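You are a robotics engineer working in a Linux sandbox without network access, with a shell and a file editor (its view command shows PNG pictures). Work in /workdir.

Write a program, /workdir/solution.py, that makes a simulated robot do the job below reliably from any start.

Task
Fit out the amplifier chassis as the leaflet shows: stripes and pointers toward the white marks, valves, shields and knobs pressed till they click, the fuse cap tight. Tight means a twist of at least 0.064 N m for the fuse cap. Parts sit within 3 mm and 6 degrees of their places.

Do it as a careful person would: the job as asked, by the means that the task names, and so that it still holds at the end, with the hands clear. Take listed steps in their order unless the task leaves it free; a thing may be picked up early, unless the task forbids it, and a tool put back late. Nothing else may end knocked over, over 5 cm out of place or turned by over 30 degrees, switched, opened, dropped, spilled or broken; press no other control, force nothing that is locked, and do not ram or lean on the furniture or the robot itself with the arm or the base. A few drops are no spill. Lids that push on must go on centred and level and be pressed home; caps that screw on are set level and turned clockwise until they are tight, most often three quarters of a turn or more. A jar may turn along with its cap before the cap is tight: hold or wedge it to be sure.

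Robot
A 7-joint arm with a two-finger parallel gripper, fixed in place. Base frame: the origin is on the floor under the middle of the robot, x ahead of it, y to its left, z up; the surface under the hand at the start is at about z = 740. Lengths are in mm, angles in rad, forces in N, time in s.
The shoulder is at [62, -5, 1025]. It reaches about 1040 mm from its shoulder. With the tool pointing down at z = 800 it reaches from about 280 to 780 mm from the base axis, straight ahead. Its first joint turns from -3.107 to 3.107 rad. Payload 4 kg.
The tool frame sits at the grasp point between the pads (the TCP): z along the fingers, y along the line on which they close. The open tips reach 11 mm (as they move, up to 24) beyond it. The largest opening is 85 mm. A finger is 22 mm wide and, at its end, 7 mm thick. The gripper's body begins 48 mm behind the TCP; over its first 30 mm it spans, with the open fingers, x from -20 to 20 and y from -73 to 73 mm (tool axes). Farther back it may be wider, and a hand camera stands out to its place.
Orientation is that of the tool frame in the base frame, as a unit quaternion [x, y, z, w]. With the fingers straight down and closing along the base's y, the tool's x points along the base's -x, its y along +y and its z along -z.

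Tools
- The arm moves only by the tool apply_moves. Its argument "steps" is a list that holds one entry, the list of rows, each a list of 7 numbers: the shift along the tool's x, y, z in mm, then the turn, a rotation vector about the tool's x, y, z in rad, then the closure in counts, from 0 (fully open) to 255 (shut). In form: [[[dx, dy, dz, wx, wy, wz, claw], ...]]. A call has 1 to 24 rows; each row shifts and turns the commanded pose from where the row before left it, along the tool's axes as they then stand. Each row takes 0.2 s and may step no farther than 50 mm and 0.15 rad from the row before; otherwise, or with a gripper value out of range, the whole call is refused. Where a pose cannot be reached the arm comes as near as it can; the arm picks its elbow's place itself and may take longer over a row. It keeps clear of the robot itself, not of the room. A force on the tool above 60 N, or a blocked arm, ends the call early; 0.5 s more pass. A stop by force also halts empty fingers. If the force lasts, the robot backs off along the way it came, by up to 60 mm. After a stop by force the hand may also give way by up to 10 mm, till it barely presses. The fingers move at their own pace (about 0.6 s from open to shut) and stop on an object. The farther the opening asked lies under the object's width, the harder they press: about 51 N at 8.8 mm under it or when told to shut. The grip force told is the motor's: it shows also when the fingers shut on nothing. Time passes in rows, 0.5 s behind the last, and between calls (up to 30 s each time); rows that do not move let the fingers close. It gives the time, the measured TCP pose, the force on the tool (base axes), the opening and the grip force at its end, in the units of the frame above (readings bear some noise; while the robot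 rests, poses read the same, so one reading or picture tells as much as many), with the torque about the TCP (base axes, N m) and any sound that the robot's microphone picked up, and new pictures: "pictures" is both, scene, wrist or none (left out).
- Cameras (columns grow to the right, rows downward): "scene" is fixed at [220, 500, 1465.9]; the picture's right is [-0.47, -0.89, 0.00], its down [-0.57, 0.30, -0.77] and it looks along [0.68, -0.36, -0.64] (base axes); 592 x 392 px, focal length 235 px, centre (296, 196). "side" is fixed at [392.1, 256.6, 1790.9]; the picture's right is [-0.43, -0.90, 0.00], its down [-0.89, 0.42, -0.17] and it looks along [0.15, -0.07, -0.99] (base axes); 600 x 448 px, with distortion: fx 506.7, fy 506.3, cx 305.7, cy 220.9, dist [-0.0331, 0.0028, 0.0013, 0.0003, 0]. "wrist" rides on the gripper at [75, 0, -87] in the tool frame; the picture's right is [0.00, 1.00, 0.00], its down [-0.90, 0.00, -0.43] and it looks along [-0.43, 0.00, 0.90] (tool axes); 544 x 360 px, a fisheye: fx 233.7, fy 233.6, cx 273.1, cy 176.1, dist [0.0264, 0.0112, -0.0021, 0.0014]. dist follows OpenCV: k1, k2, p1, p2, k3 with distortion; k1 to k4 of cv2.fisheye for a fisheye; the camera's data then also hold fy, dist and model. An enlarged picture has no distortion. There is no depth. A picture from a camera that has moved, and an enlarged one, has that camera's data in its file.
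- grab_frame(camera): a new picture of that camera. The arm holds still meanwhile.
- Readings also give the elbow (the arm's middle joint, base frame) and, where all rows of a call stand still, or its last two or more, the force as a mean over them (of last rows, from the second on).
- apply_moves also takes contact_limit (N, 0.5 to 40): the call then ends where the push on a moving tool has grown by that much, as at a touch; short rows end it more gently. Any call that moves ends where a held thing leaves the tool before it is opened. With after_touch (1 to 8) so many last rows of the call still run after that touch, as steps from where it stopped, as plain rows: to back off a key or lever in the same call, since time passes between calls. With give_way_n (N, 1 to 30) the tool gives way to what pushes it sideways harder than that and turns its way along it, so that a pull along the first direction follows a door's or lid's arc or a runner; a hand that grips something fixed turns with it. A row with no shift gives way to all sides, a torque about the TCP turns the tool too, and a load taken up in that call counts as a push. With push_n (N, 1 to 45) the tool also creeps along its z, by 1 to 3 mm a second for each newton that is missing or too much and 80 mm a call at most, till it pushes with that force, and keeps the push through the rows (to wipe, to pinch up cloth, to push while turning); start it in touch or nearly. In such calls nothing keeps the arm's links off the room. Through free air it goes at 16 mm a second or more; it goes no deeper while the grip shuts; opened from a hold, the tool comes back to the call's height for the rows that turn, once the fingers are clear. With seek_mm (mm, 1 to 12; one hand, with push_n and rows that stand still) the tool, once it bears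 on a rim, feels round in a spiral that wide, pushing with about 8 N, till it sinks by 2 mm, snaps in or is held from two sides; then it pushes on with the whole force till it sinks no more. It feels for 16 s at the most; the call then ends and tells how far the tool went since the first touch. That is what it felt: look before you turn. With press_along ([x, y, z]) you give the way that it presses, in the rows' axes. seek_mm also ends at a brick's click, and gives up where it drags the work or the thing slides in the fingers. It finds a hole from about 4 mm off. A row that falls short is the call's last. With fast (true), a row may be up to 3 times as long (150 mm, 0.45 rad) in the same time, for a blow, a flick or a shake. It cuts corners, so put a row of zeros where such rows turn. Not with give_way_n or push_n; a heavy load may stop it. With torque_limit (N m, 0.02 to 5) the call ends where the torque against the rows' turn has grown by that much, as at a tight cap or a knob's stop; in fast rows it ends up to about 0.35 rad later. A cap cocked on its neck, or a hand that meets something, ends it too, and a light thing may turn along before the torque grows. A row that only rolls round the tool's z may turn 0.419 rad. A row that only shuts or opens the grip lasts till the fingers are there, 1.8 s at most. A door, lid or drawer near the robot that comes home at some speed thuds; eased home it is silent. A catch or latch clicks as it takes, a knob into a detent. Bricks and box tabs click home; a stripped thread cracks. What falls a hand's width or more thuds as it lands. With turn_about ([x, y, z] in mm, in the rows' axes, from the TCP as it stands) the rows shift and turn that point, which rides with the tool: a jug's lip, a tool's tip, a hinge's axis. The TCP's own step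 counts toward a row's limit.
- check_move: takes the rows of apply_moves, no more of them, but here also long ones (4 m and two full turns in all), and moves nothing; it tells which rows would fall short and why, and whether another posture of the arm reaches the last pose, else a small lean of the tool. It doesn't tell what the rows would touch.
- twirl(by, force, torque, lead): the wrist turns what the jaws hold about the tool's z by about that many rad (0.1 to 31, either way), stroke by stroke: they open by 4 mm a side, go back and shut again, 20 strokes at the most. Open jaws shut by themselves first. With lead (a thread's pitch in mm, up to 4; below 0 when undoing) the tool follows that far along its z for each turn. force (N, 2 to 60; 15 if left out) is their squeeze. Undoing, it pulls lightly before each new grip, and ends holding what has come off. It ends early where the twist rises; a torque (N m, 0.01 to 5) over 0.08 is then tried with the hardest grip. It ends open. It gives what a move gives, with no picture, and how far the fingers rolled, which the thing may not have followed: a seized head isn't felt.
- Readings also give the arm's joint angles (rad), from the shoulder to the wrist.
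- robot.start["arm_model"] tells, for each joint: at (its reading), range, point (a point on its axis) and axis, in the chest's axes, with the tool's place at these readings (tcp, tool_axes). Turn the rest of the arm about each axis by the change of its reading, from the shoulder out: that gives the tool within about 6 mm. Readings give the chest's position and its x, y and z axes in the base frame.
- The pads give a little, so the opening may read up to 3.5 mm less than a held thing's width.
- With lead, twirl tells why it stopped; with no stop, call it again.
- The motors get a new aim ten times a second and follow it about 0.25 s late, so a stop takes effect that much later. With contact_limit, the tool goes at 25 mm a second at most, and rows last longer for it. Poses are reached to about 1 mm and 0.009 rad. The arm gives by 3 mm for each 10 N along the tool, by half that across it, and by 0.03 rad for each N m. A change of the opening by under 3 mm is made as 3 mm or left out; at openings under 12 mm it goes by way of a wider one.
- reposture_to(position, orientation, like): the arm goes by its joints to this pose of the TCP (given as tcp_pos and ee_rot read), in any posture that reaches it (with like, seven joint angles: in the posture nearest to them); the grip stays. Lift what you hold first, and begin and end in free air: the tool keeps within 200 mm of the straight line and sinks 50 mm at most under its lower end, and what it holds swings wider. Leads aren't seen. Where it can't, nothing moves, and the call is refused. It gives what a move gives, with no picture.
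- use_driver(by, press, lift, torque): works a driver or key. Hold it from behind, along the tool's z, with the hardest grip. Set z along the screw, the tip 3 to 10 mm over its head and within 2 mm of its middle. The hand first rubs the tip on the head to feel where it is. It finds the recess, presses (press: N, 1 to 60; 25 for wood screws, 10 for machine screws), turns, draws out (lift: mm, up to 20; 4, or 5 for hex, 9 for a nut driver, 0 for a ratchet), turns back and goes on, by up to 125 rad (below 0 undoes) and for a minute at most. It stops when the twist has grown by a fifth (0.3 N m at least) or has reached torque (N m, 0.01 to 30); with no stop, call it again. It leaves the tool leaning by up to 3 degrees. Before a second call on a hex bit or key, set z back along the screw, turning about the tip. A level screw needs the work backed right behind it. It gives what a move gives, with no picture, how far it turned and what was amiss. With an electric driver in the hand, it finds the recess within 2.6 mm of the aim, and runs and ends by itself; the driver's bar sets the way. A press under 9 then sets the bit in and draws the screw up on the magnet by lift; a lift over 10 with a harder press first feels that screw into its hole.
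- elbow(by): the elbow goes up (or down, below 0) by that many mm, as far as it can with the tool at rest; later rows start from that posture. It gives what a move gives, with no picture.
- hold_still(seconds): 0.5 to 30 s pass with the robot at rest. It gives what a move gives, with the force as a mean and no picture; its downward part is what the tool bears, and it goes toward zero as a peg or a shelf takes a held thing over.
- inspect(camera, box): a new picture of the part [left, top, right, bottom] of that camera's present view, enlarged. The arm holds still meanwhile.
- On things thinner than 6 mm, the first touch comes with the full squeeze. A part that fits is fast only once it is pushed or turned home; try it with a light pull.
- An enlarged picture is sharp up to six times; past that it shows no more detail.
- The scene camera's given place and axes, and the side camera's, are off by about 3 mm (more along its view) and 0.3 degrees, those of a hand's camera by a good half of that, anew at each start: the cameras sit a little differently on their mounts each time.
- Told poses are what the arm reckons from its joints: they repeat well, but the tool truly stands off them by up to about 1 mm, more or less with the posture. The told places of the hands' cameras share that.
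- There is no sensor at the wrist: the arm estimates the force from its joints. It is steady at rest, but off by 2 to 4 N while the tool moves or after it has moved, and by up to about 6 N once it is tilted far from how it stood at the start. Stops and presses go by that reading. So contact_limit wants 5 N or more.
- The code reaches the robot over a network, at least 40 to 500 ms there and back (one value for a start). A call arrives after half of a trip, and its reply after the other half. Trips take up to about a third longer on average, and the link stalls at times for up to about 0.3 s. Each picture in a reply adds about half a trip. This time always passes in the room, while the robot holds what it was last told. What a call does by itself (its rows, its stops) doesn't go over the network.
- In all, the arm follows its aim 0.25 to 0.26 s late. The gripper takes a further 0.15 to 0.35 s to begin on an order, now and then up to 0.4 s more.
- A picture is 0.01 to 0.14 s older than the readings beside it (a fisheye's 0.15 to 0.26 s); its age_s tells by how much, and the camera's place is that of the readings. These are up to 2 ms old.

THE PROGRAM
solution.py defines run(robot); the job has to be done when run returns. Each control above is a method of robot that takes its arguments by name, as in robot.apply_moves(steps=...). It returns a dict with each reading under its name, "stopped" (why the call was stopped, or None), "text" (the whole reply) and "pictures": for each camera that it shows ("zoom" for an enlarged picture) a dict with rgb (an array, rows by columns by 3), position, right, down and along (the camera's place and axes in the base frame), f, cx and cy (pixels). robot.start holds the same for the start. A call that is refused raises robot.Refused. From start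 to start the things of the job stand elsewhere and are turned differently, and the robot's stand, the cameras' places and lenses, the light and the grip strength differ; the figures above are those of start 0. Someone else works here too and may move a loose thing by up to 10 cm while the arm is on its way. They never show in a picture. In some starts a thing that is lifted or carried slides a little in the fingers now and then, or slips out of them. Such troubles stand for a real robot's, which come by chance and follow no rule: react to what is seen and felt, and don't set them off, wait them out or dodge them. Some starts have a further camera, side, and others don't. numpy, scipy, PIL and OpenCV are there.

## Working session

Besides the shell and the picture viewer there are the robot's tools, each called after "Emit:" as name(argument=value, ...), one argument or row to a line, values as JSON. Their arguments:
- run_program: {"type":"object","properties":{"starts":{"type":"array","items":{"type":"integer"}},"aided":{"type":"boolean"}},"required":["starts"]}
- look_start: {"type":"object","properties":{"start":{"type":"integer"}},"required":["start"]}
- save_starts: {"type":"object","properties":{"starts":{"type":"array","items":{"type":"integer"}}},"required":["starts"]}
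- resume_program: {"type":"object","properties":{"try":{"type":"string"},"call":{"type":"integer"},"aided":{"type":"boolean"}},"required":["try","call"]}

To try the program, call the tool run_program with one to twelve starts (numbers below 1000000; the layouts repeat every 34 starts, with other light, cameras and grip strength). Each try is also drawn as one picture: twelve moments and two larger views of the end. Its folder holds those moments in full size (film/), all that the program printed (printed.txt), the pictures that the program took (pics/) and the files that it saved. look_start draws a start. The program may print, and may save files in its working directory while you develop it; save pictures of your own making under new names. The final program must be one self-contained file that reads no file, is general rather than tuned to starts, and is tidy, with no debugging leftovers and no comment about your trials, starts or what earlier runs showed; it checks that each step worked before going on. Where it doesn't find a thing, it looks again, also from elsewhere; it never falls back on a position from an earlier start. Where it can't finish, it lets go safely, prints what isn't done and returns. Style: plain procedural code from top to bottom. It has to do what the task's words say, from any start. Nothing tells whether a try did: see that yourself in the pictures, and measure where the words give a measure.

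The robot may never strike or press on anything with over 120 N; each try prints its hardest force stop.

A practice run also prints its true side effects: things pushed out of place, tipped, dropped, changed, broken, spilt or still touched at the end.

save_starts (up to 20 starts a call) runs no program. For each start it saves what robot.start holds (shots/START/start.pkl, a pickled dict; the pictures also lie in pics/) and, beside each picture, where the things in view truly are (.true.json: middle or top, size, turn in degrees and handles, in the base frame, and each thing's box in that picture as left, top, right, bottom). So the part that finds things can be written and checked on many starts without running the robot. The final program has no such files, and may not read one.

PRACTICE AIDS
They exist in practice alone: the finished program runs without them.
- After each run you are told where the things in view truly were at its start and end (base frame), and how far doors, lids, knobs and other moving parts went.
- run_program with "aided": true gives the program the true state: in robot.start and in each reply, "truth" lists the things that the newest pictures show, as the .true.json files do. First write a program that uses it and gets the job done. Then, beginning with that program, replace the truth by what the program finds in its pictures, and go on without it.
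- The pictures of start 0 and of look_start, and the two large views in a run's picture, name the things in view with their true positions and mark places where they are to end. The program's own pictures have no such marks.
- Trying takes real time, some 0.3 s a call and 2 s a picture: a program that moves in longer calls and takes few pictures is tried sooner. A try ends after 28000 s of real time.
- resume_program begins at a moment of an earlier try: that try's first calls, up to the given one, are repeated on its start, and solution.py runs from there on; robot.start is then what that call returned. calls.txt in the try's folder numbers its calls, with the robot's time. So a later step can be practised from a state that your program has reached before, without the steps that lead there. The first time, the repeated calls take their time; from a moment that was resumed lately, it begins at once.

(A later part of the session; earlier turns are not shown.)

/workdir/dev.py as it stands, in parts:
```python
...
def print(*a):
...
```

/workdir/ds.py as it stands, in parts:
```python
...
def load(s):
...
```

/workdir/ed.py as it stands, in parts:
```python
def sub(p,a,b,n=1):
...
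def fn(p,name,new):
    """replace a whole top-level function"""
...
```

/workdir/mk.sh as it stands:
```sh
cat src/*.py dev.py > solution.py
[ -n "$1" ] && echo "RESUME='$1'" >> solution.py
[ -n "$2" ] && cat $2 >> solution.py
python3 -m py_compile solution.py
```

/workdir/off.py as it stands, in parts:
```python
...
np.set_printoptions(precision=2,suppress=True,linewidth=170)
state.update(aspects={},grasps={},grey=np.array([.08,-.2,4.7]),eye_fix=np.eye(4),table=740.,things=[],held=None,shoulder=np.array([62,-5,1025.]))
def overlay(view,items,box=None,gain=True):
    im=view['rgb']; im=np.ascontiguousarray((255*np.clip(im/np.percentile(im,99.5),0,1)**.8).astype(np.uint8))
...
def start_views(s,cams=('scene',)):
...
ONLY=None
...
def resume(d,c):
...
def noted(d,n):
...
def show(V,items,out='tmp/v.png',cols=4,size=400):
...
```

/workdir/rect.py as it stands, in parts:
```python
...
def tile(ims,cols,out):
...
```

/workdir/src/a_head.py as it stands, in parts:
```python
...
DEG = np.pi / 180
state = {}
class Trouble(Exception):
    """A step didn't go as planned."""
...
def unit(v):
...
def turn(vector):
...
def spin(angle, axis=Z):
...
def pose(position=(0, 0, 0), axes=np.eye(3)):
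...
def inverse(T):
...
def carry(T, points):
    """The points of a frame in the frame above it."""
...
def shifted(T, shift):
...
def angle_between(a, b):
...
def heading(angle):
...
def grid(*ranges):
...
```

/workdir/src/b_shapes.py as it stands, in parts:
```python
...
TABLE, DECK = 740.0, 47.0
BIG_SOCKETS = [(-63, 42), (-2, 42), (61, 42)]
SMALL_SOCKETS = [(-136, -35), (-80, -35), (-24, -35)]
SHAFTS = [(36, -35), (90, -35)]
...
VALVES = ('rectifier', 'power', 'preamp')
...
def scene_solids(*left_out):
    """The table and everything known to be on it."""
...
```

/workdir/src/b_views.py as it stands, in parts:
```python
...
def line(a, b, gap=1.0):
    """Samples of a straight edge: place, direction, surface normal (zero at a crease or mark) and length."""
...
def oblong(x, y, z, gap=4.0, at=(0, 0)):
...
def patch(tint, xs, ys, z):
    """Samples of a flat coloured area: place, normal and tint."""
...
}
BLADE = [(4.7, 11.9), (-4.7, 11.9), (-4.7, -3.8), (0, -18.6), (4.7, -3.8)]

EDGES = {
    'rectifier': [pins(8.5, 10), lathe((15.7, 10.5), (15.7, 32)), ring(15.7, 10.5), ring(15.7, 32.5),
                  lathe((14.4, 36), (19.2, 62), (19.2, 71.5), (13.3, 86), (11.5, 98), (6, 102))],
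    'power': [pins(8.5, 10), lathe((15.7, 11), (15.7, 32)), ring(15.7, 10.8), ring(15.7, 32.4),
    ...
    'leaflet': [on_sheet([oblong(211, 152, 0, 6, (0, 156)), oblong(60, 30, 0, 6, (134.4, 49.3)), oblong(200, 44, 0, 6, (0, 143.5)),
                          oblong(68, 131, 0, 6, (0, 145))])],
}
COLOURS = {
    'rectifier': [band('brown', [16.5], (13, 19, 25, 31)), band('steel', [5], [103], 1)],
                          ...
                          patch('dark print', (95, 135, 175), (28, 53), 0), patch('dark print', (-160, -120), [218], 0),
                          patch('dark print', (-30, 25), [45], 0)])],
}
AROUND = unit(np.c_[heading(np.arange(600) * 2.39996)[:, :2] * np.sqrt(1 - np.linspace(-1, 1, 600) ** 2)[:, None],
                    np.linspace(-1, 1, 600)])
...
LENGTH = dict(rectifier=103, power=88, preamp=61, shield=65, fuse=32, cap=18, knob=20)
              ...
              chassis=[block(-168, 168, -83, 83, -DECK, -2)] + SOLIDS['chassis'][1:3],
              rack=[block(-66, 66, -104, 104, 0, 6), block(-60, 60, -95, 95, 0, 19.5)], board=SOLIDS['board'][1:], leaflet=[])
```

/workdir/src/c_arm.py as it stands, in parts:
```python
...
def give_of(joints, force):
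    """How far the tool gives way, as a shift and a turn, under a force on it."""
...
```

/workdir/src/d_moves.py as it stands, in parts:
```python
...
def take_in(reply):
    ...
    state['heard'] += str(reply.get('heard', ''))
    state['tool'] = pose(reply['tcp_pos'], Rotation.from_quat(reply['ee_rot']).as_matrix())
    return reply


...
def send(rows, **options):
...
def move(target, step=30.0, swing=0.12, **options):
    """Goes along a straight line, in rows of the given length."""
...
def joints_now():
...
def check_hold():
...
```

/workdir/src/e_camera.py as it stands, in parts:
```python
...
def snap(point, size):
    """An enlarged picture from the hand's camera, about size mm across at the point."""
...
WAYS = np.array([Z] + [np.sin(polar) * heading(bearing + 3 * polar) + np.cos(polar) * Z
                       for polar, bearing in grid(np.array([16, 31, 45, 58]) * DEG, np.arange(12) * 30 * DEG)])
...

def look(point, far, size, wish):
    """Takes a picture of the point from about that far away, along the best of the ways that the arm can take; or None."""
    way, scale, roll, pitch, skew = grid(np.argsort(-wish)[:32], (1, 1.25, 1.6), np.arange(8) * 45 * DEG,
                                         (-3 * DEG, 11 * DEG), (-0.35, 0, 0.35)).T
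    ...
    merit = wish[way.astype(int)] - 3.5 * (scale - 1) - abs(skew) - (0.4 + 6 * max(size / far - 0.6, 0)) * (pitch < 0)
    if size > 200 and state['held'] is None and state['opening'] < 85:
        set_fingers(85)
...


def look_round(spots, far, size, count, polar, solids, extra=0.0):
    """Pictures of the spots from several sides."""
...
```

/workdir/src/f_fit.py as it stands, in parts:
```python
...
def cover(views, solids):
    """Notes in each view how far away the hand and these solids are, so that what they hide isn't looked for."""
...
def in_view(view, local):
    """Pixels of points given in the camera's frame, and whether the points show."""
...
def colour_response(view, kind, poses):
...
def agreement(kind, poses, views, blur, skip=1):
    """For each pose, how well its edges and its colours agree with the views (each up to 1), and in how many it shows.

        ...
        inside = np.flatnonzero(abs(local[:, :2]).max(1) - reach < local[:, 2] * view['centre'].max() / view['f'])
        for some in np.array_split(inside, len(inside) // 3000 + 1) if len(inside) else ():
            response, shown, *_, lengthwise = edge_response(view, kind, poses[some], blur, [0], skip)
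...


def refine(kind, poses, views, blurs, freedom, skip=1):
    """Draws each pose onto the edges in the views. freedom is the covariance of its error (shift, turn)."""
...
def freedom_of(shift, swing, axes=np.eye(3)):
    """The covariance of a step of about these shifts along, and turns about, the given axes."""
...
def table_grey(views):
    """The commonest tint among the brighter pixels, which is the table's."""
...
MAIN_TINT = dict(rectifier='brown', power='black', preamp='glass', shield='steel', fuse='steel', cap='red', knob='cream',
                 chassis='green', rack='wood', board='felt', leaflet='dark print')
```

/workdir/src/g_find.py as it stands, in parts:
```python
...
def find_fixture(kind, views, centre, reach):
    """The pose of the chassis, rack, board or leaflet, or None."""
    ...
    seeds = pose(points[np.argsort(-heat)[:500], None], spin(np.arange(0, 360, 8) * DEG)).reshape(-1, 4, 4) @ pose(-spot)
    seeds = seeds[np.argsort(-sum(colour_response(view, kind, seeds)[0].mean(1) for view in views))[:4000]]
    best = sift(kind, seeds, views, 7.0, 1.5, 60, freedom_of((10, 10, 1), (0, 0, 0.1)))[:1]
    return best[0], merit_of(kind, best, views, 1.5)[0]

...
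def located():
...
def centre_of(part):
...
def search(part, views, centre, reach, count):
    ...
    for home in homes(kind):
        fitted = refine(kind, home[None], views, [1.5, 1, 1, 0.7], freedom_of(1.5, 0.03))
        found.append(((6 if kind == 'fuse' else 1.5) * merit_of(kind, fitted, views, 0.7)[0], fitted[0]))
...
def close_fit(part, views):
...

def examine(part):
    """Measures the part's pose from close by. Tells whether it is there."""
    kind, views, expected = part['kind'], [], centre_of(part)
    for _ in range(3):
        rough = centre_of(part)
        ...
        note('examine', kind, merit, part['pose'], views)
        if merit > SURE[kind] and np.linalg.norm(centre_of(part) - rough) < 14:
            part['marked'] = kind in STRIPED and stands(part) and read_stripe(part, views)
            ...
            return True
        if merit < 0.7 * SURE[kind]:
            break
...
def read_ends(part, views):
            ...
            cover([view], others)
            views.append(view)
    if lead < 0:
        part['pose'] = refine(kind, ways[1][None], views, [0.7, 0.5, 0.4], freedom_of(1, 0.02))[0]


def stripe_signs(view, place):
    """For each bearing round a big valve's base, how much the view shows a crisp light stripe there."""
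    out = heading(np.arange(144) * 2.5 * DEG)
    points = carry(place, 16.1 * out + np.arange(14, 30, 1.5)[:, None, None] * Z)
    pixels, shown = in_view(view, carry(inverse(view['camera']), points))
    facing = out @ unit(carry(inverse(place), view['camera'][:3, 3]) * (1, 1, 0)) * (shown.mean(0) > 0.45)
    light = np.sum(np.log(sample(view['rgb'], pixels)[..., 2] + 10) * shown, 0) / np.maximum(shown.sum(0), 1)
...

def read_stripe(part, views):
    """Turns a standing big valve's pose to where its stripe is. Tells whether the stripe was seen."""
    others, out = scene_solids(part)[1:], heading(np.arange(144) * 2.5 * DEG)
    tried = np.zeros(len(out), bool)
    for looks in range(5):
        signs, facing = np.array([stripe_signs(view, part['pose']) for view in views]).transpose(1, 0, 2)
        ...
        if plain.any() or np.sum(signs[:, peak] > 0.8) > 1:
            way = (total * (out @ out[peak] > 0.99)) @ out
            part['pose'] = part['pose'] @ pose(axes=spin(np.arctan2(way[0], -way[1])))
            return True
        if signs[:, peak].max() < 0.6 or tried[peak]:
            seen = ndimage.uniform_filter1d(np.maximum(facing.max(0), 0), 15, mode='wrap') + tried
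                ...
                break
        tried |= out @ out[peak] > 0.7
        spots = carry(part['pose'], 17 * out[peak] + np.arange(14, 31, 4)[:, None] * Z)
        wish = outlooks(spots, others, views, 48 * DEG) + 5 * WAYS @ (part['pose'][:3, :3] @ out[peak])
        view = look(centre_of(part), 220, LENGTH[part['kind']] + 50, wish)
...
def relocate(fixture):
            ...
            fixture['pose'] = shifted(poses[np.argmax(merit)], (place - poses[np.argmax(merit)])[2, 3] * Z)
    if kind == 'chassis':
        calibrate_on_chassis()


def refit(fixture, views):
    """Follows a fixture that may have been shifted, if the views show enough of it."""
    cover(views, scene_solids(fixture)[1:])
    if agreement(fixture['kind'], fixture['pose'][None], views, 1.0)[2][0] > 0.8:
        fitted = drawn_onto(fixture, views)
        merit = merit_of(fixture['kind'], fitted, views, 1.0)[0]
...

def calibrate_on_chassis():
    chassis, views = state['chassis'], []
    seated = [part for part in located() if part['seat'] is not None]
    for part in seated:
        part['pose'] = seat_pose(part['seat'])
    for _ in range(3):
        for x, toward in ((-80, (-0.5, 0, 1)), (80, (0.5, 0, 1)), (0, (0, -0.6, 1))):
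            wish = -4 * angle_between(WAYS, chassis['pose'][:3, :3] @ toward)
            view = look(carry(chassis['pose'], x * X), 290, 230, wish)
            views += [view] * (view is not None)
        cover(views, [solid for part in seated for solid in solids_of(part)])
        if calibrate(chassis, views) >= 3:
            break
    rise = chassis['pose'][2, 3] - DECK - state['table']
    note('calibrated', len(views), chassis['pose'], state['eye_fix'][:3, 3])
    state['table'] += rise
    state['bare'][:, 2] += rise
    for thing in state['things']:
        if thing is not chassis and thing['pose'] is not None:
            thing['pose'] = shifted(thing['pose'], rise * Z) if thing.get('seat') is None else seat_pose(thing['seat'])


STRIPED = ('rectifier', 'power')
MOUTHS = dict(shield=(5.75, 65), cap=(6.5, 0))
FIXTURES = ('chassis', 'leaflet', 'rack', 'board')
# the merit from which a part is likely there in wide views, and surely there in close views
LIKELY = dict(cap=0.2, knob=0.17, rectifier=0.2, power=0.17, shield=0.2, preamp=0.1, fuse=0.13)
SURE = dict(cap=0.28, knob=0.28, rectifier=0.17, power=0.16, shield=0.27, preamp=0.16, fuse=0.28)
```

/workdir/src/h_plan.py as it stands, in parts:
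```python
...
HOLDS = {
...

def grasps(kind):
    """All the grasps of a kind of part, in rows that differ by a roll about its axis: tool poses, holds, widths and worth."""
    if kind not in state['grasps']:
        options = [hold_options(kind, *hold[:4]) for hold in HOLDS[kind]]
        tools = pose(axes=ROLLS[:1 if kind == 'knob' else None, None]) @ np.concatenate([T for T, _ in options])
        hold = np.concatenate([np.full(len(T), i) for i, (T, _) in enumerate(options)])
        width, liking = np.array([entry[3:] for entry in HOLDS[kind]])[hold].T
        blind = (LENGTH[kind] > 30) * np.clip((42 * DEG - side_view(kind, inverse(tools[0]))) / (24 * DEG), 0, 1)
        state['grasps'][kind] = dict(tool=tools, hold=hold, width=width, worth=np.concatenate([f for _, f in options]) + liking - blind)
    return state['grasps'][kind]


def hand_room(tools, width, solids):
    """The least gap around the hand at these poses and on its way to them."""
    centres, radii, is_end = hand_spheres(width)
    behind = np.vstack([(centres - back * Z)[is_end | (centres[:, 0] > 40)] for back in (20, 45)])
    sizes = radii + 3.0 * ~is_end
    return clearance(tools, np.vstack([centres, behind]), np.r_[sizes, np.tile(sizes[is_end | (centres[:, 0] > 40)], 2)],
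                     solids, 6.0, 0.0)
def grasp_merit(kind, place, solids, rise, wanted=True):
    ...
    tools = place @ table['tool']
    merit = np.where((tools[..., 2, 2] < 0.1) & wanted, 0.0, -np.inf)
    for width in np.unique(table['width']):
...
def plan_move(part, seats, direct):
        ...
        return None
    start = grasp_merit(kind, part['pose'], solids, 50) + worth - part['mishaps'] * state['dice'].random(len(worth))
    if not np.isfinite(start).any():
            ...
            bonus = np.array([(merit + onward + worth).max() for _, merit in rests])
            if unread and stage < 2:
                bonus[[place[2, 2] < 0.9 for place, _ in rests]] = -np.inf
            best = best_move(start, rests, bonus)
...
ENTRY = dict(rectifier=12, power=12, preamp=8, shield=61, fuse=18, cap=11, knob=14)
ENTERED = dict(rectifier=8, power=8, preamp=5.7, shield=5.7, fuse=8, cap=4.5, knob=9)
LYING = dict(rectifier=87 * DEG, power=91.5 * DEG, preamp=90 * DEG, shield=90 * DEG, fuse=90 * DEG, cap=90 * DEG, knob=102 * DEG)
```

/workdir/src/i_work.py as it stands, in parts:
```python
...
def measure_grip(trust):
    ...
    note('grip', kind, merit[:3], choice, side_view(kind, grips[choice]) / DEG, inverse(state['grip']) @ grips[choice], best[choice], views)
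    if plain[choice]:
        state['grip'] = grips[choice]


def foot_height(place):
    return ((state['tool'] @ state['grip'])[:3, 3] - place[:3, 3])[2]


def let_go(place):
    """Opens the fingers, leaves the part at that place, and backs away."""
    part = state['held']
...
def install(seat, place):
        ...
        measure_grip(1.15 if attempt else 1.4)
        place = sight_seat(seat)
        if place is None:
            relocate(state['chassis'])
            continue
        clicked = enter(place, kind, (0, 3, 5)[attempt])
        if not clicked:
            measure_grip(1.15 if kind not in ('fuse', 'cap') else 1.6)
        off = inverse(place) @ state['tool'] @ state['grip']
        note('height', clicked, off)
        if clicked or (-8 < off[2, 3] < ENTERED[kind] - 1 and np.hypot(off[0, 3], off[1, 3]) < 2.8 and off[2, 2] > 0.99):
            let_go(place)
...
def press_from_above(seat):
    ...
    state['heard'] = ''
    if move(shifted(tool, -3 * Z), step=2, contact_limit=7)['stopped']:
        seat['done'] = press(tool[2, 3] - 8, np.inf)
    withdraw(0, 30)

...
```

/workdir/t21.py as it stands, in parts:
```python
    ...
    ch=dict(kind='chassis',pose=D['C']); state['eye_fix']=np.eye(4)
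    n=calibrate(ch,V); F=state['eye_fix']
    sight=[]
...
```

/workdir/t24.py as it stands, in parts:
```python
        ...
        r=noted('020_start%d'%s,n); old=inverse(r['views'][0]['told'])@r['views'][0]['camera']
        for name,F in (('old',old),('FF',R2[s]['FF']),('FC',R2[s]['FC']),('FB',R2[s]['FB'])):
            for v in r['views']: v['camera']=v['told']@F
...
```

View /workdir/tmp/v.png

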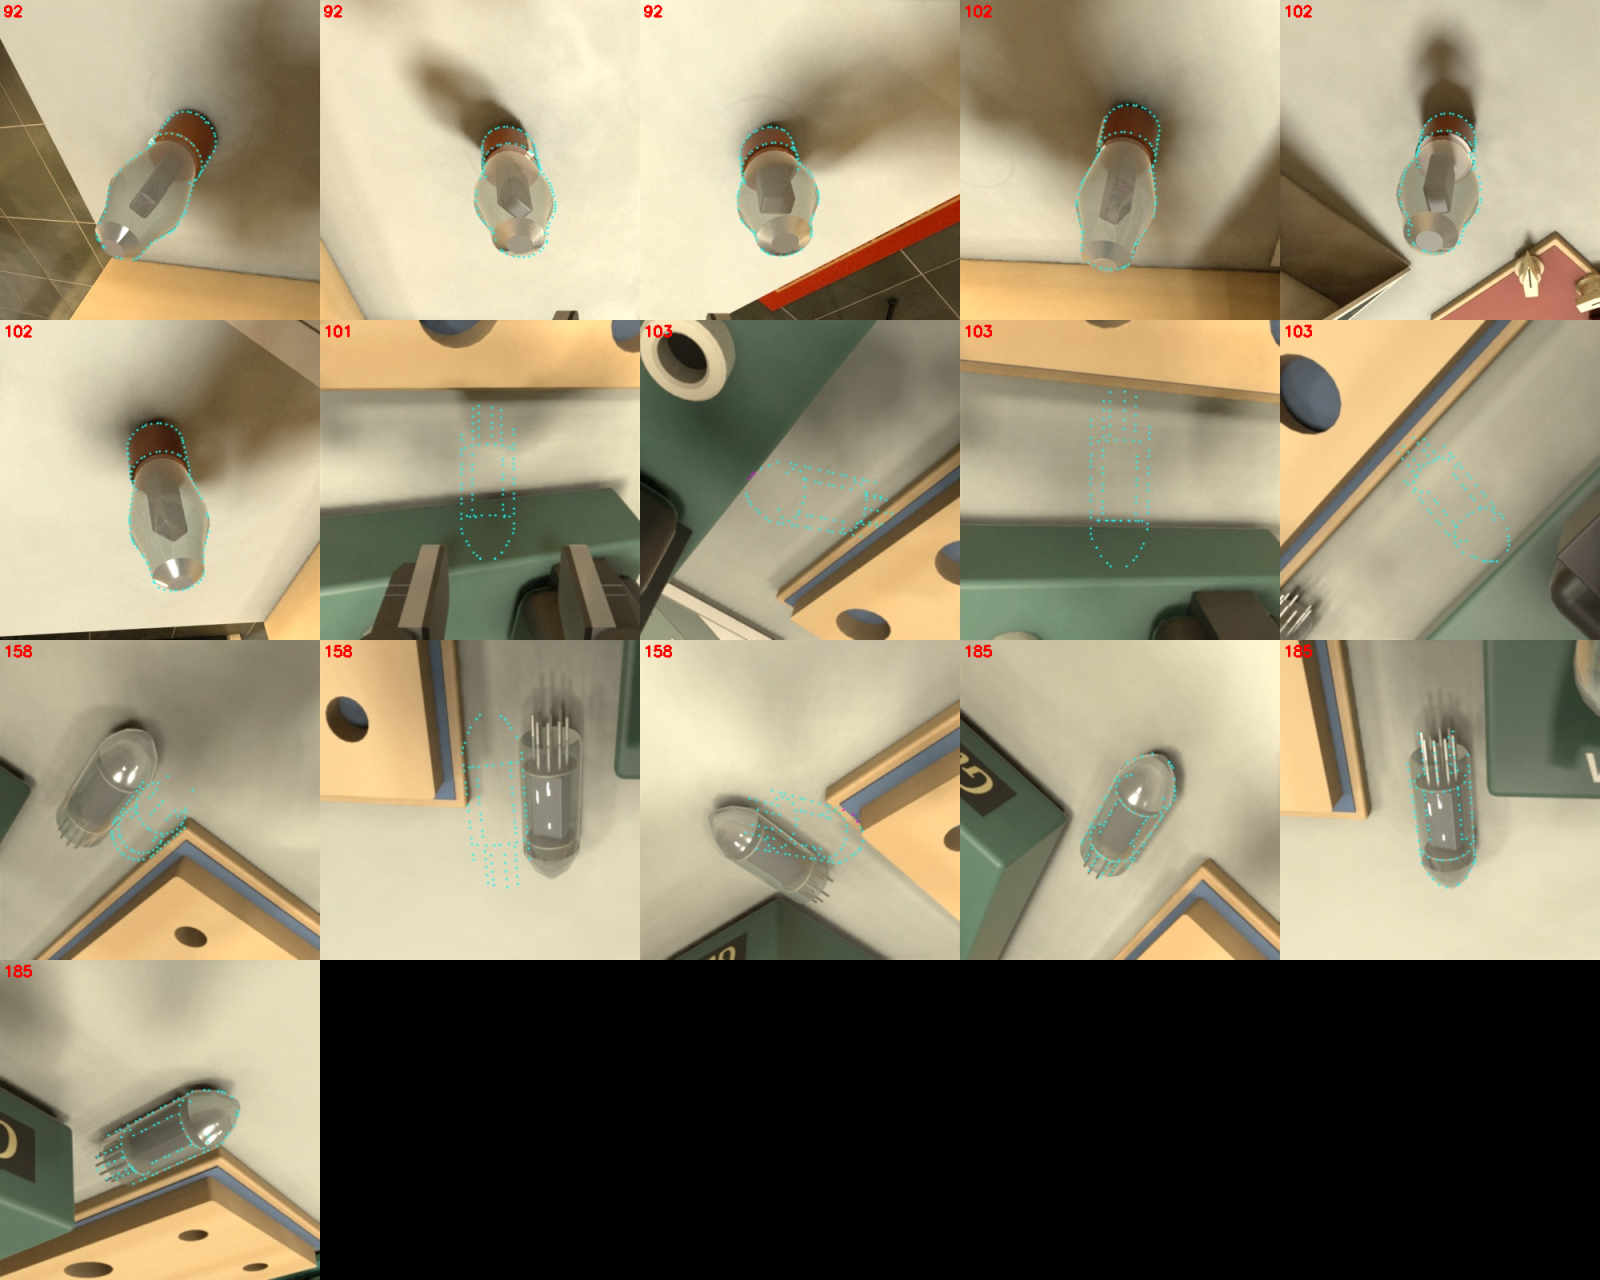

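```bash
cd /workdir; export OMP_NUM_THREADS=1 OPENBLAS_NUM_THREADS=1; cp -r src src_bak_020; cat > p2.py <<'E'
exec(open('ed.py').read())
B,C,D,Ee,F,G,H,I=['src/'+n+'.py' for n in 'b_views c_arm d_moves e_camera f_fit g_find h_plan i_work'.split()]
# ---- fingers as a calibration target
sub(B,"""BLADE = [(4.7, 11.9), (-4.7, 11.9), (-4.7, -3.8), (0, -18.6), (4.7, -3.8)]
""","""BLADE = [(4.7, 11.9), (-4.7, 11.9), (-4.7, -3.8), (0, -18.6), (4.7, -3.8)]
OPEN_PAD = np.array([[(11, 44.5, -24.8), (11, 44.5, 7.4)], [(11, 49.6, -24.8), (11, 49.6, 7.4)], [(-11, 42.9, -24.8), (-11, 42.9, 4.4)],
                     [(10, 42.9, -25.85), (-10, 42.9, -25.85)]]
                    + 2 * [[(11, 44.9, -25.85), (11, 49.2, -25.85)], [(11, 44.5, 8.4), (11, 49.2, 8.4)], [(-11, 43.3, -25.85), (-11, 45.9, -25.85)]])
""")
sub(B,"""                          oblong(68, 131, 0, 6, (0, 145))])],
""","""                          oblong(68, 131, 0, 6, (0, 145))])],
    'fingers': [line(*ends * (1, side, 1)) for ends in OPEN_PAD for side in (1, -1)],
""")
sub(B,"""                          patch('dark print', (-30, 25), [45], 0)])],
""","""                          patch('dark print', (-30, 25), [45], 0)])],
    'fingers': [patch('black', [0], (-46, 46), -10)],
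""")
sub(B,"leaflet=[])","leaflet=[], fingers=[])")
sub(F,"leaflet='dark print')","leaflet='dark print', fingers='black')")
fn(F,'calibrate','''
def chassis_sightings(place, views):
    """For each close view that shows the chassis well: the camera's told pose, marks on the chassis, and where they are seen."""
    marks, sightings = np.array([(*at, 8) for at in BIG_SOCKETS + SMALL_SOCKETS + SHAFTS]), []
    for view in views:
        own = refine('chassis', place[None], [view], [4, 4, 3, 3, 2, 2, 1.4, 1, 1, 0.7, 0.5, 0.5, 0.4, 0.4], freedom_of(5, 0.03))
        if agreement('chassis', own, [view], 0.5)[0][0] > 0.4:
            local = carry(inverse(view['camera']) @ own[0], marks)
            shown = in_view(view, local)[1]
            sightings.append((view['told'], marks[shown], local[shown]))
    return sightings


def finger_sighting(views):
    """Marks on the open fingers, where the camera sees them, and whether it sees them well."""
    views = [dict(view, camera=state['eye'], tool=np.eye(4)) for view in views]
    cover(views, [])
    poses = pose(grid(*[np.arange(-6, 6.1, 1)] * 3))
    for blur, count in ((1.0, 30), (0.5, 10), (0.25, 3), (0.13, 1)):
        poses = poses[np.argsort(-agreement('fingers', poses, views, blur, 2)[0])[:count]]
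        poses = refine('fingers', poses, views, [blur] * 4, freedom_of(1, 0.003))
    marks, edges = grid([4], (-46, 46), [-12]), agreement('fingers', poses, views, 0.13)[0][0]
    note('fingers', edges, poses[0], Rotation.from_matrix(poses[0, :3, :3]).as_rotvec() / DEG)
    return marks, carry(inverse(state['eye']) @ poses[0], marks), edges > 0.25


def calibrate(chassis, sightings, marks_on_fingers, seen_fingers, trusted):
    """Works out the chassis's pose, how the hand's camera sits on its mount, and how far the fingers are off their told place."""

    def unpack(x):
        return chassis['pose'] @ pose(x[:3], turn(x[3:6] / 200)), pose(x[6:9], turn(x[9:12] / 200)), x[12:]

    def misfit(x):
        place, fix, off = unpack(x)
        offs = [(carry(inverse(told @ fix) @ place, own) - seen) * (3, 3, 1.5) / len(own) ** 0.5 for told, own, seen in sightings]
        offs.append((carry(inverse(state['eye'] @ fix), marks_on_fingers + off) - seen_fingers) * 6 * trusted)
        return np.r_[np.vstack(offs).ravel(), place[2, :2] / 0.003, np.tanh((place[2, 3] - DECK - TABLE) / 3) * 3,
                     x[6:9] / 2.0, x[9:12] / 0.8, off / 0.45]

    chassis['pose'], state['eye_fix'], state['hand_fix'] = unpack(optimize.least_squares(misfit, np.zeros(15)).x)
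    state['eye'] = shifted(state['eye'], -state['hand_fix'])
''')
sub(D,"as_matrix())\n    return reply","as_matrix()) @ pose(state['hand_fix'])\n    return reply")
sub(I,"eye_fix=np.eye(4),\n                 aspects={}","eye_fix=np.eye(4),\n                 hand_fix=np.zeros(3), aspects={}")
sub(Ee,'''def look(point, far, size, wish):
    """Takes a picture of the point from about that far away, along the best of the ways that the arm can take; or None."""
''','''def look(point, far, size, wish, rolled=None):
    """Takes a picture of the point from about that far away, along the best of the ways that the arm can take; or None."""
''')
sub(Ee,"    if size > 200 and","    if rolled is not None:\n        merit += 2 * np.cos(roll - rolled)\n    if size > 200 and")
fn(G,'calibrate_on_chassis','''
def calibrate_on_chassis():
    """Looks at the chassis from near and far with the hand rolled all round, and at the fingers; and calibrates by that."""
    chassis, sightings, fingers = state['chassis'], [], []
    for k in range(16):
        far, size, x, lean = ((240, 210, -80, -0.4), (470, 260, 60, 0), (240, 210, 20, 0.4), (470, 260, -60, 0))[k % 4]
        wish = -4 * angle_between(WAYS, chassis['pose'][:3, :3] @ (lean, -abs(lean), 1))
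        view = look(carry(chassis['pose'], x * X), far, size, wish, k * 45 * DEG)
        if view is not None:
            cover([view], [])
            sightings += chassis_sightings(chassis['pose'], [view])
            if k % 3 == 0:
                fingers += [snap(carry(state['tool'], [0, y, -5]), 52) for y in (-46, 46)]
        if len(sightings) >= 8:
            break
    if len(sightings) < 3 or not fingers:
        raise Trouble('the chassis cannot be seen well')
    fingers = finger_sighting(fingers)
    pickle.dump((chassis['pose'], sightings, fingers, state['eye']), open('cal.pkl', 'wb')) if ONLY != 0 else 0
    calibrate(chassis, sightings, *fingers)
    rise = chassis['pose'][2, 3] - DECK - state['table']
    note('calibrated', k + 1, chassis['pose'], state['eye_fix'][:3, 3], Rotation.from_matrix(state['eye_fix'][:3, :3]).as_rotvec() / DEG, state['hand_fix'])
    state['table'] += rise
    state['bare'][:, 2] += rise
    for thing in state['things']:
        if thing is not chassis and thing['pose'] is not None:
            thing['pose'] = shifted(thing['pose'], rise * Z)
''')
sub(G,"""    if kind == 'chassis':
        calibrate_on_chassis()
""","""    if kind == 'chassis':
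        seated = [part for part in located() if part['seat'] is not None]
        views = look_round(carry(fixture['pose'], grid((-90, 90), (-40, 40), [10])), 330, 300, 4, 22 * DEG, [])
        cover(views, [])
        if views:
            fixture['pose'] = drawn_onto(fixture, views)[0]
        for part in seated:
            part['pose'] = seat_pose(part['seat'])
""")
# ---- memory
sub(F,"len(inside) // 3000 + 1","len(inside) // (1500 if kind in LENGTH else 400) + 1")
sub(G,"    seeds = seeds[np.argsort(-sum(colour_response(view, kind, seeds)[0].mean(1) for view in views))[:4000]]\n",
"    alike = [sum(colour_response(view, kind, some)[0].mean(1) for view in views) for some in np.array_split(seeds, 15)]\n    seeds = seeds[np.argsort(-np.concatenate(alike))[:4000]]\n")
# ---- stripe: guess, grasps, rests
sub(G,'''    """Turns a standing big valve's pose to where its stripe is. Tells whether the stripe was seen."""''','''    """Turns a standing big valve's pose to where its stripe is, or else to its unseen side. Tells whether the stripe was seen."""''')
sub(G,"""            way = (total * (out @ out[peak] > 0.99)) @ out
            part['pose'] = part['pose'] @ pose(axes=spin(np.arctan2(way[0], -way[1])))
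            return True
""","""            part['pose'] = part['pose'] @ turn_to_stripe(total)
            return True
""")
sub(G,"""            views.append(view)
    return False


def still_there""","""            views.append(view)
    part['pose'] = part['pose'] @ turn_to_stripe(np.exp(-5 * facing).prod(0))
    return False


def still_there""")
sub(G,"""def read_stripe(part""",'''def turn_to_stripe(signs):
    """The turn about a valve's axis that points its frame's -y to the bearing with the strongest signs."""
    way = (signs * (BEARINGS @ BEARINGS[np.argmax(signs)] > 0.99)) @ BEARINGS
    return pose(axes=spin(np.arctan2(way[0], -way[1])))


def read_stripe(part''')
sub(G,"np.exp(-5 * facing).prod(0)","np.exp(-5 * facing.max(0))")
sub(G,"    out = heading(np.arange(144) * 2.5 * DEG)\n    points = carry(place, 16.1 * out +","    points = carry(place, 16.1 * BEARINGS +")
sub(G,"facing = out @ unit(carry(inverse(place), view","facing = BEARINGS @ unit(carry(inverse(place), view")
sub(G,"""    others, out = scene_solids(part)[1:], heading(np.arange(144) * 2.5 * DEG)
    tried = np.zeros(len(out), bool)
""","""    others, tried = scene_solids(part)[1:], np.zeros(len(BEARINGS), bool)
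""")
sub(G,"tried |= out @ out[peak] > 0.7","tried |= BEARINGS @ BEARINGS[peak] > 0.7")
sub(G,"17 * out[peak] +","17 * BEARINGS[peak] +")
sub(G,"@ out[peak])","@ BEARINGS[peak])")
sub(G,"STRIPED = ('rectifier', 'power')\n","STRIPED = ('rectifier', 'power')\nBEARINGS = heading(np.arange(144) * 2.5 * DEG)\n")
fn(H,'grasps','''
def grasps(kind):
    """All the grasps of a kind of part, in rows that differ by a roll about its axis: tool poses, holds, widths and worth."""
    if kind not in state['grasps']:
        options = [hold_options(kind, *hold[:4]) for hold in HOLDS[kind]]
        tools = pose(axes=ROLLS[:1 if kind == 'knob' else None, None]) @ np.concatenate([T for T, _ in options])
        hold = np.concatenate([np.full(len(T), i) for i, (T, _) in enumerate(options)])
        width, liking = np.array([entry[3:] for entry in HOLDS[kind]])[hold].T
        worth = np.tile(np.concatenate([firm for _, firm in options]) + liking, (len(tools), 1))
        if LENGTH[kind] > 30:
            worth -= np.clip((42 * DEG - side_view(kind, inverse(tools[0]))) / (24 * DEG), 0, 1)
        if kind in STRIPED:
            worth += np.clip(-2 * unit(carry(tools, state['eye'][:3, 3]) * (1, 1, 0))[..., 1] - 0.6, 0, 1)
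        if kind == 'knob':
            worth -= 0.13 * np.maximum(abs(carry(inverse(tools), 15 * Z)[..., 0]) - 5, 0)
        state['grasps'][kind] = dict(tool=tools, hold=hold, width=width, worth=worth)
    return state['grasps'][kind]
''')
sub(H,"random(len(worth))","random(worth.shape[1])")
sub(H,"& wanted, 0.0, -np.inf)","& wanted, -4 * np.clip(tools[..., 2, 2] + 0.49, 0, 0.4), -np.inf)")
sub(H,"""            if unread and stage < 2:
""","""            if kind in STRIPED:
                bonus += [0.5 * place[:2, 1] @ unit((place[:3, 3] - state['shoulder'])[:2]) for place, _ in rests]
            if unread and stage < 2:
""")
sub(H,"ENTERED = dict(rectifier=8, power=8, preamp=5.7, shield=5.7, fuse=8, cap=4.5, knob=9)","ENTERED = dict(rectifier=8.2, power=8.2, preamp=4.3, shield=4.5, fuse=7, cap=3.5, knob=7)")
# ---- pressing
fn(D,'press','''
def press(floor, entered, light, full):
    """Pushes straight down, harder and harder, till something clicks or the tool is at the floor; then eases off.

    The light force isn't exceeded by much above the height at which a part has entered its seat, nor the full force below it.
    """
    start, aim, force = state['tool'], np.zeros(6), 12
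    for _ in range(20):
        before, borne, astray = state['tool'][2, 3], state['reply']['ft_force'][2], np.linalg.norm((state['tool'] - start)[:2, 3])
        if 'snap' in state['heard'] or before < floor or borne > (full if before < entered else light) or astray > 3.5 or force > 85:
            force = 0
        step = np.r_[0, 0, before - start[2, 3], 0, 0, 0] - give_of(joints_now(), force * Z) - aim
        aim += step
        if send([(step.reshape(2, 3) @ start[:3, :3]).ravel() / 3] * 3)['stopped'] or not force:
            break
        note('lean', force, state['tool'][:3, 3] - start[:3, 3], state['reply']['ft_force'], state['heard'])
        force += 8 * (state['tool'][2, 3] > before - 1.5)
    return 'snap' in state['heard']
''')
sub(I,"""    if plain[choice]:
        state['grip'] = grips[choice]
""","""    if plain[choice]:
        state['grip'] = grips[choice]
    if kind in STRIPED:
        signs, facing = stripe_signs(views[0], tool @ state['grip'])
        seen = np.max(signs * (facing > 0.5)) > 0.8
        note('stripe in hand', signs.max(), facing[np.argmax(signs)], facing[108], turn_to_stripe(signs ** 2 + 1e-9))
        if seen:
            state['grip'] = state['grip'] @ turn_to_stripe(signs ** 2)
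        state['held']['marked'] = seen or (state['held']['marked'] and not choice)
""")
fn(I,'enter','''
def lower_into(tool, kind):
    """Lowers the held part till it touches, in legs that each make good the error of the one before."""
    for height in sorted({ENTRY[kind] + 15, ENTRY[kind] + 8, ENTRY[kind] + 3, min(ENTRY[kind], 14) + 3}, reverse=True):
        if state['tool'][2, 3] > tool[2, 3] + height and move(shifted(tool, height * Z), step=5, contact_limit=9)['stopped']:
            return
    note('poised', (state['tool'] @ state['grip'] - tool @ state['grip'])[:3, 3])
    move(shifted(tool, -2 * (kind != 'fuse') * Z), step=2.2, contact_limit=7)


def enter(place, kind, attempt):
    """Lowers the held part into its place and presses it home, feeling round for the way in. Tells whether it clicked."""
    state['heard'] = ''
    tool = tool_for(place, kind not in KEYED)
    nudges = (1.3 + 0.65 * attempt) * heading((np.array([0, 3, 1, 4, 2, 5]) + attempt / 2) * 60 * DEG)
    for nudge in [np.zeros(3), *nudges][:7 if kind in STRIPED else 1]:
        if nudge.any():
            move(shifted(state['tool'], 4 * Z))
            move(shifted(tool, nudge + (ENTRY[kind] + 9) * Z))
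        lower_into(shifted(tool, nudge), kind)
        note('touched', foot_height(place), (state['tool'] @ state['grip'] - place)[:2, 3])
        if attempt and kind not in STRIPED and foot_height(place) > ENTERED[kind]:
            down = (-state['tool'][2, :3]).tolist()
            send([[0] * 6], push_n=10, seek_mm=1 + 2 * attempt, press_along=down)
            note('sought', foot_height(place), state['reply']['stopped'], state['reply'].get('the tool went since the first touch'))
            send([[0] * 6] * 4, push_n=2, press_along=down)
            move(shifted(tool, (state['tool'] @ state['grip'] - place)[:3, 3]), contact_limit=9)
        check_hold()
        if kind in ('fuse', 'cap'):
            return press(tool[2, 3] + 2.5, -np.inf, 13, 13)
        forces = (12, 28) if kind in STRIPED else (19, 28 if kind in VALVES else 48)
        if press(tool[2, 3] - 5, tool[2, 3] + ENTERED[kind], *forces) or foot_height(place) < ENTERED[kind]:
            break
    return 'snap' in state['heard']
''')
sub(I,"""        place = sight_seat(seat)
        if place is None:""","""        if kind in STRIPED and not part['marked']:
            raise Trouble('the stripe of the %s valve is out of sight' % kind)
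        place = sight_seat(seat)
        if place is None:""")
sub(I,"""        clicked = enter(place, kind, (0, 3, 5)[attempt])
        if not clicked:
""","""        clicked = enter(place, kind, attempt)
        if not clicked:
            part['marked'] = False
""")
sub(I,"< ENTERED[kind] - 1 and np.hypot","< ENTERED[kind] and np.hypot")
sub(I,"""    if move(shifted(tool, -3 * Z), step=2, contact_limit=7)['stopped']:
        seat['done'] = press(tool[2, 3] - 8, np.inf)
""","""    if move(shifted(tool, -9 * Z), step=2, contact_limit=7)['stopped']:
        seat['done'] = press(tool[2, 3] - 10, np.inf, 48, 48)
""")
fn(I,'finish','''
def sits_in(seat):
    """Whether a close look shows the seat's part in it, turned the right way."""
    part, kind = seat['part'], seat['kind']
    if not examine(part, 0.6):
        return False
    off = inverse(seat_pose(seat)) @ part['pose']
    note('sits', off)
    turned_right = kind not in KEYED or (abs(off[1, 0]) < 4 * DEG and off[0, 0] > 0 and (part['marked'] or kind not in STRIPED))
    return np.hypot(off[0, 3], off[1, 3]) < 3.5 and off[2, 3] < ENTERED[kind] + 1 and stands(part) and turned_right


def finish(seat):
    """Completes a part that has been left in its seat."""
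    part = state['busy with'] = seat['part']
    if not sits_in(seat):
        part['seat'] = seat['part'] = None
        raise Trouble('the %s does not sit right' % part['kind'])
    if part['kind'] == 'fuse':
        seat['done'] = True
    elif part['kind'] == 'cap':
        tighten(seat)
    else:
        press_from_above(seat)
    if not seat['done']:
        part['seat'] = seat['part'] = None
        raise Trouble('the %s did not go home' % part['kind'])
''')
sub(G,'''def examine(part):
    """Measures the part's pose from close by. Tells whether it is there."""
    kind, views, expected = part['kind'], [], centre_of(part)
''','''def examine(part, doubt=1.0):
    """Measures the part's pose from close by. Tells whether it is there; with less doubt, less of it has to show."""
    kind, views, expected = part['kind'], [], centre_of(part)
''')
sub(G,"if merit > SURE[kind] and np","if merit > doubt * SURE[kind] and np")
sub(G,"if merit < 0.7 * SURE[kind]:","if merit < 0.7 * doubt * SURE[kind]:")
sub(G,"""        fitted = refine(kind, home[None], views, [1.5, 1, 1, 0.7], freedom_of(1.5, 0.03))""","""        fitted = refine(kind, home[None], views, [1.5, 1, 1, 0.7], freedom_of(1.5, 0.03))""")
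sub('off.py',"state.update(aspects={}","state.update(hand_fix=np.zeros(3),aspects={}")
E
python3 p2.py && cat > t25.py <<'E'
exec(open('off.py').read())
import resource
def note(*a): print(a[0],a[1],a[2][:3,3],a[3])
R=pickle.load(open('tmp/cal.pkl','rb')); R2=pickle.load(open('tmp/cal3.pkl','rb'))
marks=np.array([(*at,8) for at in BIG_SOCKETS+SMALL_SOCKETS+SHAFTS])
for s in R:
    state['eye']=R[s]['eye']; t=time.time()
    V=[v for t_,sd,v in R[s]['fing'] if v['width']>80 and sd and t_!='start']
    fg=finger_sighting(V); want=carry(inverse(state['eye']@R2[s]['FF']),fg[0])
    ch=dict(pose=R[s]['C']); calibrate(ch,[(told,marks,carry(T,marks)) for told,T in R[s]['sight']],*fg)
    print('  ',s,(fg[1]-want).ravel(),'fix',state['eye_fix'][:3,3],Rotation.from_matrix(state['eye_fix'][:3,:3]).as_rotvec()/DEG,state['hand_fix'],'%.1fs'%(time.time()-t))
    R2[s]['FN']=state['eye_fix']
pickle.dump(R2,open('tmp/cal3.pkl','wb'))
E
python3 t25.py; sed -i "s/('FF',R2\[s\]\['FF'\])/('FN',R2[s]['FN'])/" t24.py; python3 t24.py | cut -c1-70
```

```text
fingers 0.6049701375556402 [-1.25  1.71  1.25] [-0.06 -0.12  0.  ]
   136 [ 0.01  0.01 -0.05  0.01  0.06  0.02] fix [-1.6  -0.41 -1.67] [ 0.08 -0.16 -0.04] [-0.02 -0.14  0.03] 1.7s
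fingers 0.6216386515885651 [ 1.41  0.49 -1.14] [-0.11 -0.   -0.05]
   139 [ 0.07 -0.06 -0.1   0.07  0.02  0.11] fix [-0.34  0.87  1.63] [-0.18 -0.21 -0.03] [-0.29 -0.21 -0.24] 1.5s
fingers 0.6237799248400675 [ 0.05  0.3  -1.72] [ 0.04 -0.01 -0.08]
   143 [-0.02 -0.02 -0.09 -0.02 -0.06 -0.09] fix [-0.17 -0.79  1.66] [-0.04 -0.04  0.05] [0.   0.02 0.06] 1.4s
fingers 0.6467338579484423 [-0.05  0.44  0.18] [ 0.02 -0.09 -0.14]
   144 [ 0.    0.03 -0.05  0.    0.01  0.03] fix [-0.04  0.18 -0.15] [0.04 0.05 0.25] [-0.07  0.32  0.02] 1.5s
fingers 0.5074810507035049 [-1.56 -0.62  1.87] [-0.08 -0.05  0.22]
   148 [-0.02  0.02 -0.32 -0.02 -0.02 -0.35] fix [ 0.63 -0.73 -2.25] [-0.16  0.1  -0.16] [-0.12  0.27 -0.04] 1.5s
fingers 0.6196181988310893 [1.61 2.53 0.59] [ 0.26 -0.05 -0.22]
   153 [-0.02 -0.01 -0.24 -0.02 -0.03 -0.3 ] fix [-2.18  1.63  0.1 ] [-0.01  0.2   0.32] [ 0.08  0.51 -0.04] 1.6s
153 {'old': 0.333, 'FN': 0.42, 'FC': 0.376, 'FB': 0.422} [0.49 0.52 0.
139 {'old': 0.348, 'FN': 0.379, 'FC': 0.388, 'FB': 0.367} [0.3  0.4  0
144 {'old': 0.475, 'FN': 0.485, 'FC': 0.468, 'FB': 0.455} [0.52 0.56 0
148 {'old': 0.467, 'FN': 0.481, 'FC': 0.481, 'FB': 0.439} [0.56 0.56 0
```

```bash
cd /workdir; export OMP_NUM_THREADS=1 OPENBLAS_NUM_THREADS=1; grep -h "examine fuse" runs/020_start14[48]/log.txt | cut -c1-110; cat > t26.py <<'E'
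exec(open('off.py').read())
import resource
R2=pickle.load(open('tmp/cal3.pkl','rb'))
resume('020_start153',122); state['hand_fix']=np.zeros(3)
r=noted('020_start153',38)
for v in r['views']: v['camera']=v['told']@R2[153]['FN']
seat=[s for s in state['seats'] if s['kind']=='fuse'][0]; part=seat['part']
P,m=close_fit(part,r['views']); print(m,(inverse(seat_pose(seat))@P)[:3,3],P[:3,2])
# negative: a shaft instead of the fuse
part['pose']=state['chassis']['pose']@pose([90,-35,-12]); P,m=close_fit(part,r['views']); print('shaft',m)
resume('020_start153',768)
for part in state['parts']:
    if part['kind']=='knob' and part['seat'] is None:
        for k in range(2):
            pl=plan_move(part,[s for s in state['seats'] if not s['done']],True); T=grasps('knob')['tool'][pl[1]]; print(pl[0],T[:3,3],T[:3,2],grasps('knob')['hold'][pl[1][1]]); part['mishaps']+=1
for d,c in (('020_start143',None),('020_start139',None)):
    c=int(sorted(glob.glob('runs/%s/cp*.pkl'%d))[0][-7:-4]); resume(d,c)
    for part in state['parts']:
        if part['kind'] in STRIPED and part['pose'] is not None:
            pl=plan_move(part,state['seats'],True) or plan_move(part,state['seats'],False)
            if pl: T=grasps(part['kind'])['tool'][pl[1]]; print(part['kind'],round(pl[0],2),T[:3,3],T[:3,2],'cam',unit(carry(T,state['eye'][:3,3])[:2]),pl[3] and pl[3]['at'])
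print(resource.getrusage(0).ru_maxrss//1024)
V,_=start_views(3); state['grey']=table_grey(V); cover(V,[]); state['things']=[]; print(find_fixture('chassis',V,600*X,600)[1],resource.getrusage(0).ru_maxrss//1024)
E
python3 t26.py
```

```text
#24 c77 t185 r197/36 examine fuse 0.34 <532.6 -147.8 745.6 z(-0.00 0.01 1.00) yaw-9.5>
#35 c108 t231 r246/40 examine fuse 0.43 <535.7 -36.2 784.7 z(0.00 0.03 1.00) yaw-95.4>
#24 c79 t194 r212/37 examine fuse 0.35 <723.6 -294.3 748.6 z(-0.01 -0.02 1.00) yaw-6.5>
#35 c112 t247 r269/41 examine fuse 0.28 <444.5 -331.3 785.8 z(0.05 0.01 1.00) yaw132.7>
0.3321499463119029 [ 0.38  0.5  -3.07] [0.01 0.   1.  ]
shaft 0.10925111385170971
1.4731183868307718 [ 0.   11.54 36.  ] [ 0.   -0.26 -0.97] 0
1.3195034107330101 [ 0.    6.54 39.  ] [ 0.   -0.26 -0.97] 0
rectifier 2.84 [-2.78 -4.81 79.11] [ 0.13  0.22 -0.97] cam [-0.5  -0.86] (61, 42)
power 3.08 [-1.5  -5.6  75.04] [ 0.07  0.25 -0.97] cam [-0.26 -0.96] (-63, 42)
rectifier 2.84 [-0.   -5.55 79.11] [ 0.    0.26 -0.97] cam [-0. -1.] (61, 42)
power 3.19 [-2.9  -5.02 67.04] [ 0.13  0.22 -0.97] cam [-0.5  -0.87] (-63, 42)
power 3.19 [-2.9  -5.02 67.04] [ 0.13  0.22 -0.97] cam [-0.5  -0.87] (-63, 42)
236
0.32756253504797606 236
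```

```bash
cd /workdir; rm -f STOP; echo "CAP=3300; REAL=4500" > x2.py; sh mk.sh "" x2.py; cat summ.py | head -40; free -m | head -2
```

```text
import sys,glob,re,collections
for d in sorted(glob.glob('/workdir/runs/%s_start*'%sys.argv[1]),key=lambda d:int(d.split('start')[-1])):
    try: L=open(d+'/log.txt').read().splitlines()
    except Exception: print(d,'no log'); continue
    s=int(d.split('start')[-1]); last=[l for l in L if l[0]=='#'][-1].split()
    ev=[]
    for i,l in enumerate(L):
        if l.startswith('Trying again'): ev.append((i,l[14:-1].replace('the ','')))
        elif l.startswith(('Stopping','Not done')): ev.append((i,l.replace('the ','').replace(' on chassis.','')))
        elif ' STOP ' in l and 'contact' not in l and 'push on' not in l: ev.append((i,'STOP'))
        elif ' REFUSED ' in l: ev.append((i,'REF'))
        elif ' HEARD ' in l: ev.append((i,l.split('HEARD ')[1][:25]))
        elif ' height False' in l and len(sys.argv)>2: ev.append((i,'noclick'))
        elif ' push ' in l[:40]: ev.append((i,'push'))
    c=collections.OrderedDict()
    for i,e in ev: c.setdefault(e,[]).append(i)
    print(s,'L%d'%(s%34),last[2],last[3],'plans',sum(' plan ' in l for l in L),'|','; '.join('%s@%s'%(e,','.join(map(str,v[:3]))+('..x%d'%len(v) if len(v)>3 else '')) for e,v in c.items()))
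               total        used        free      shared  buff/cache   available
Mem:            3984         387        2990          13         843        3597
```

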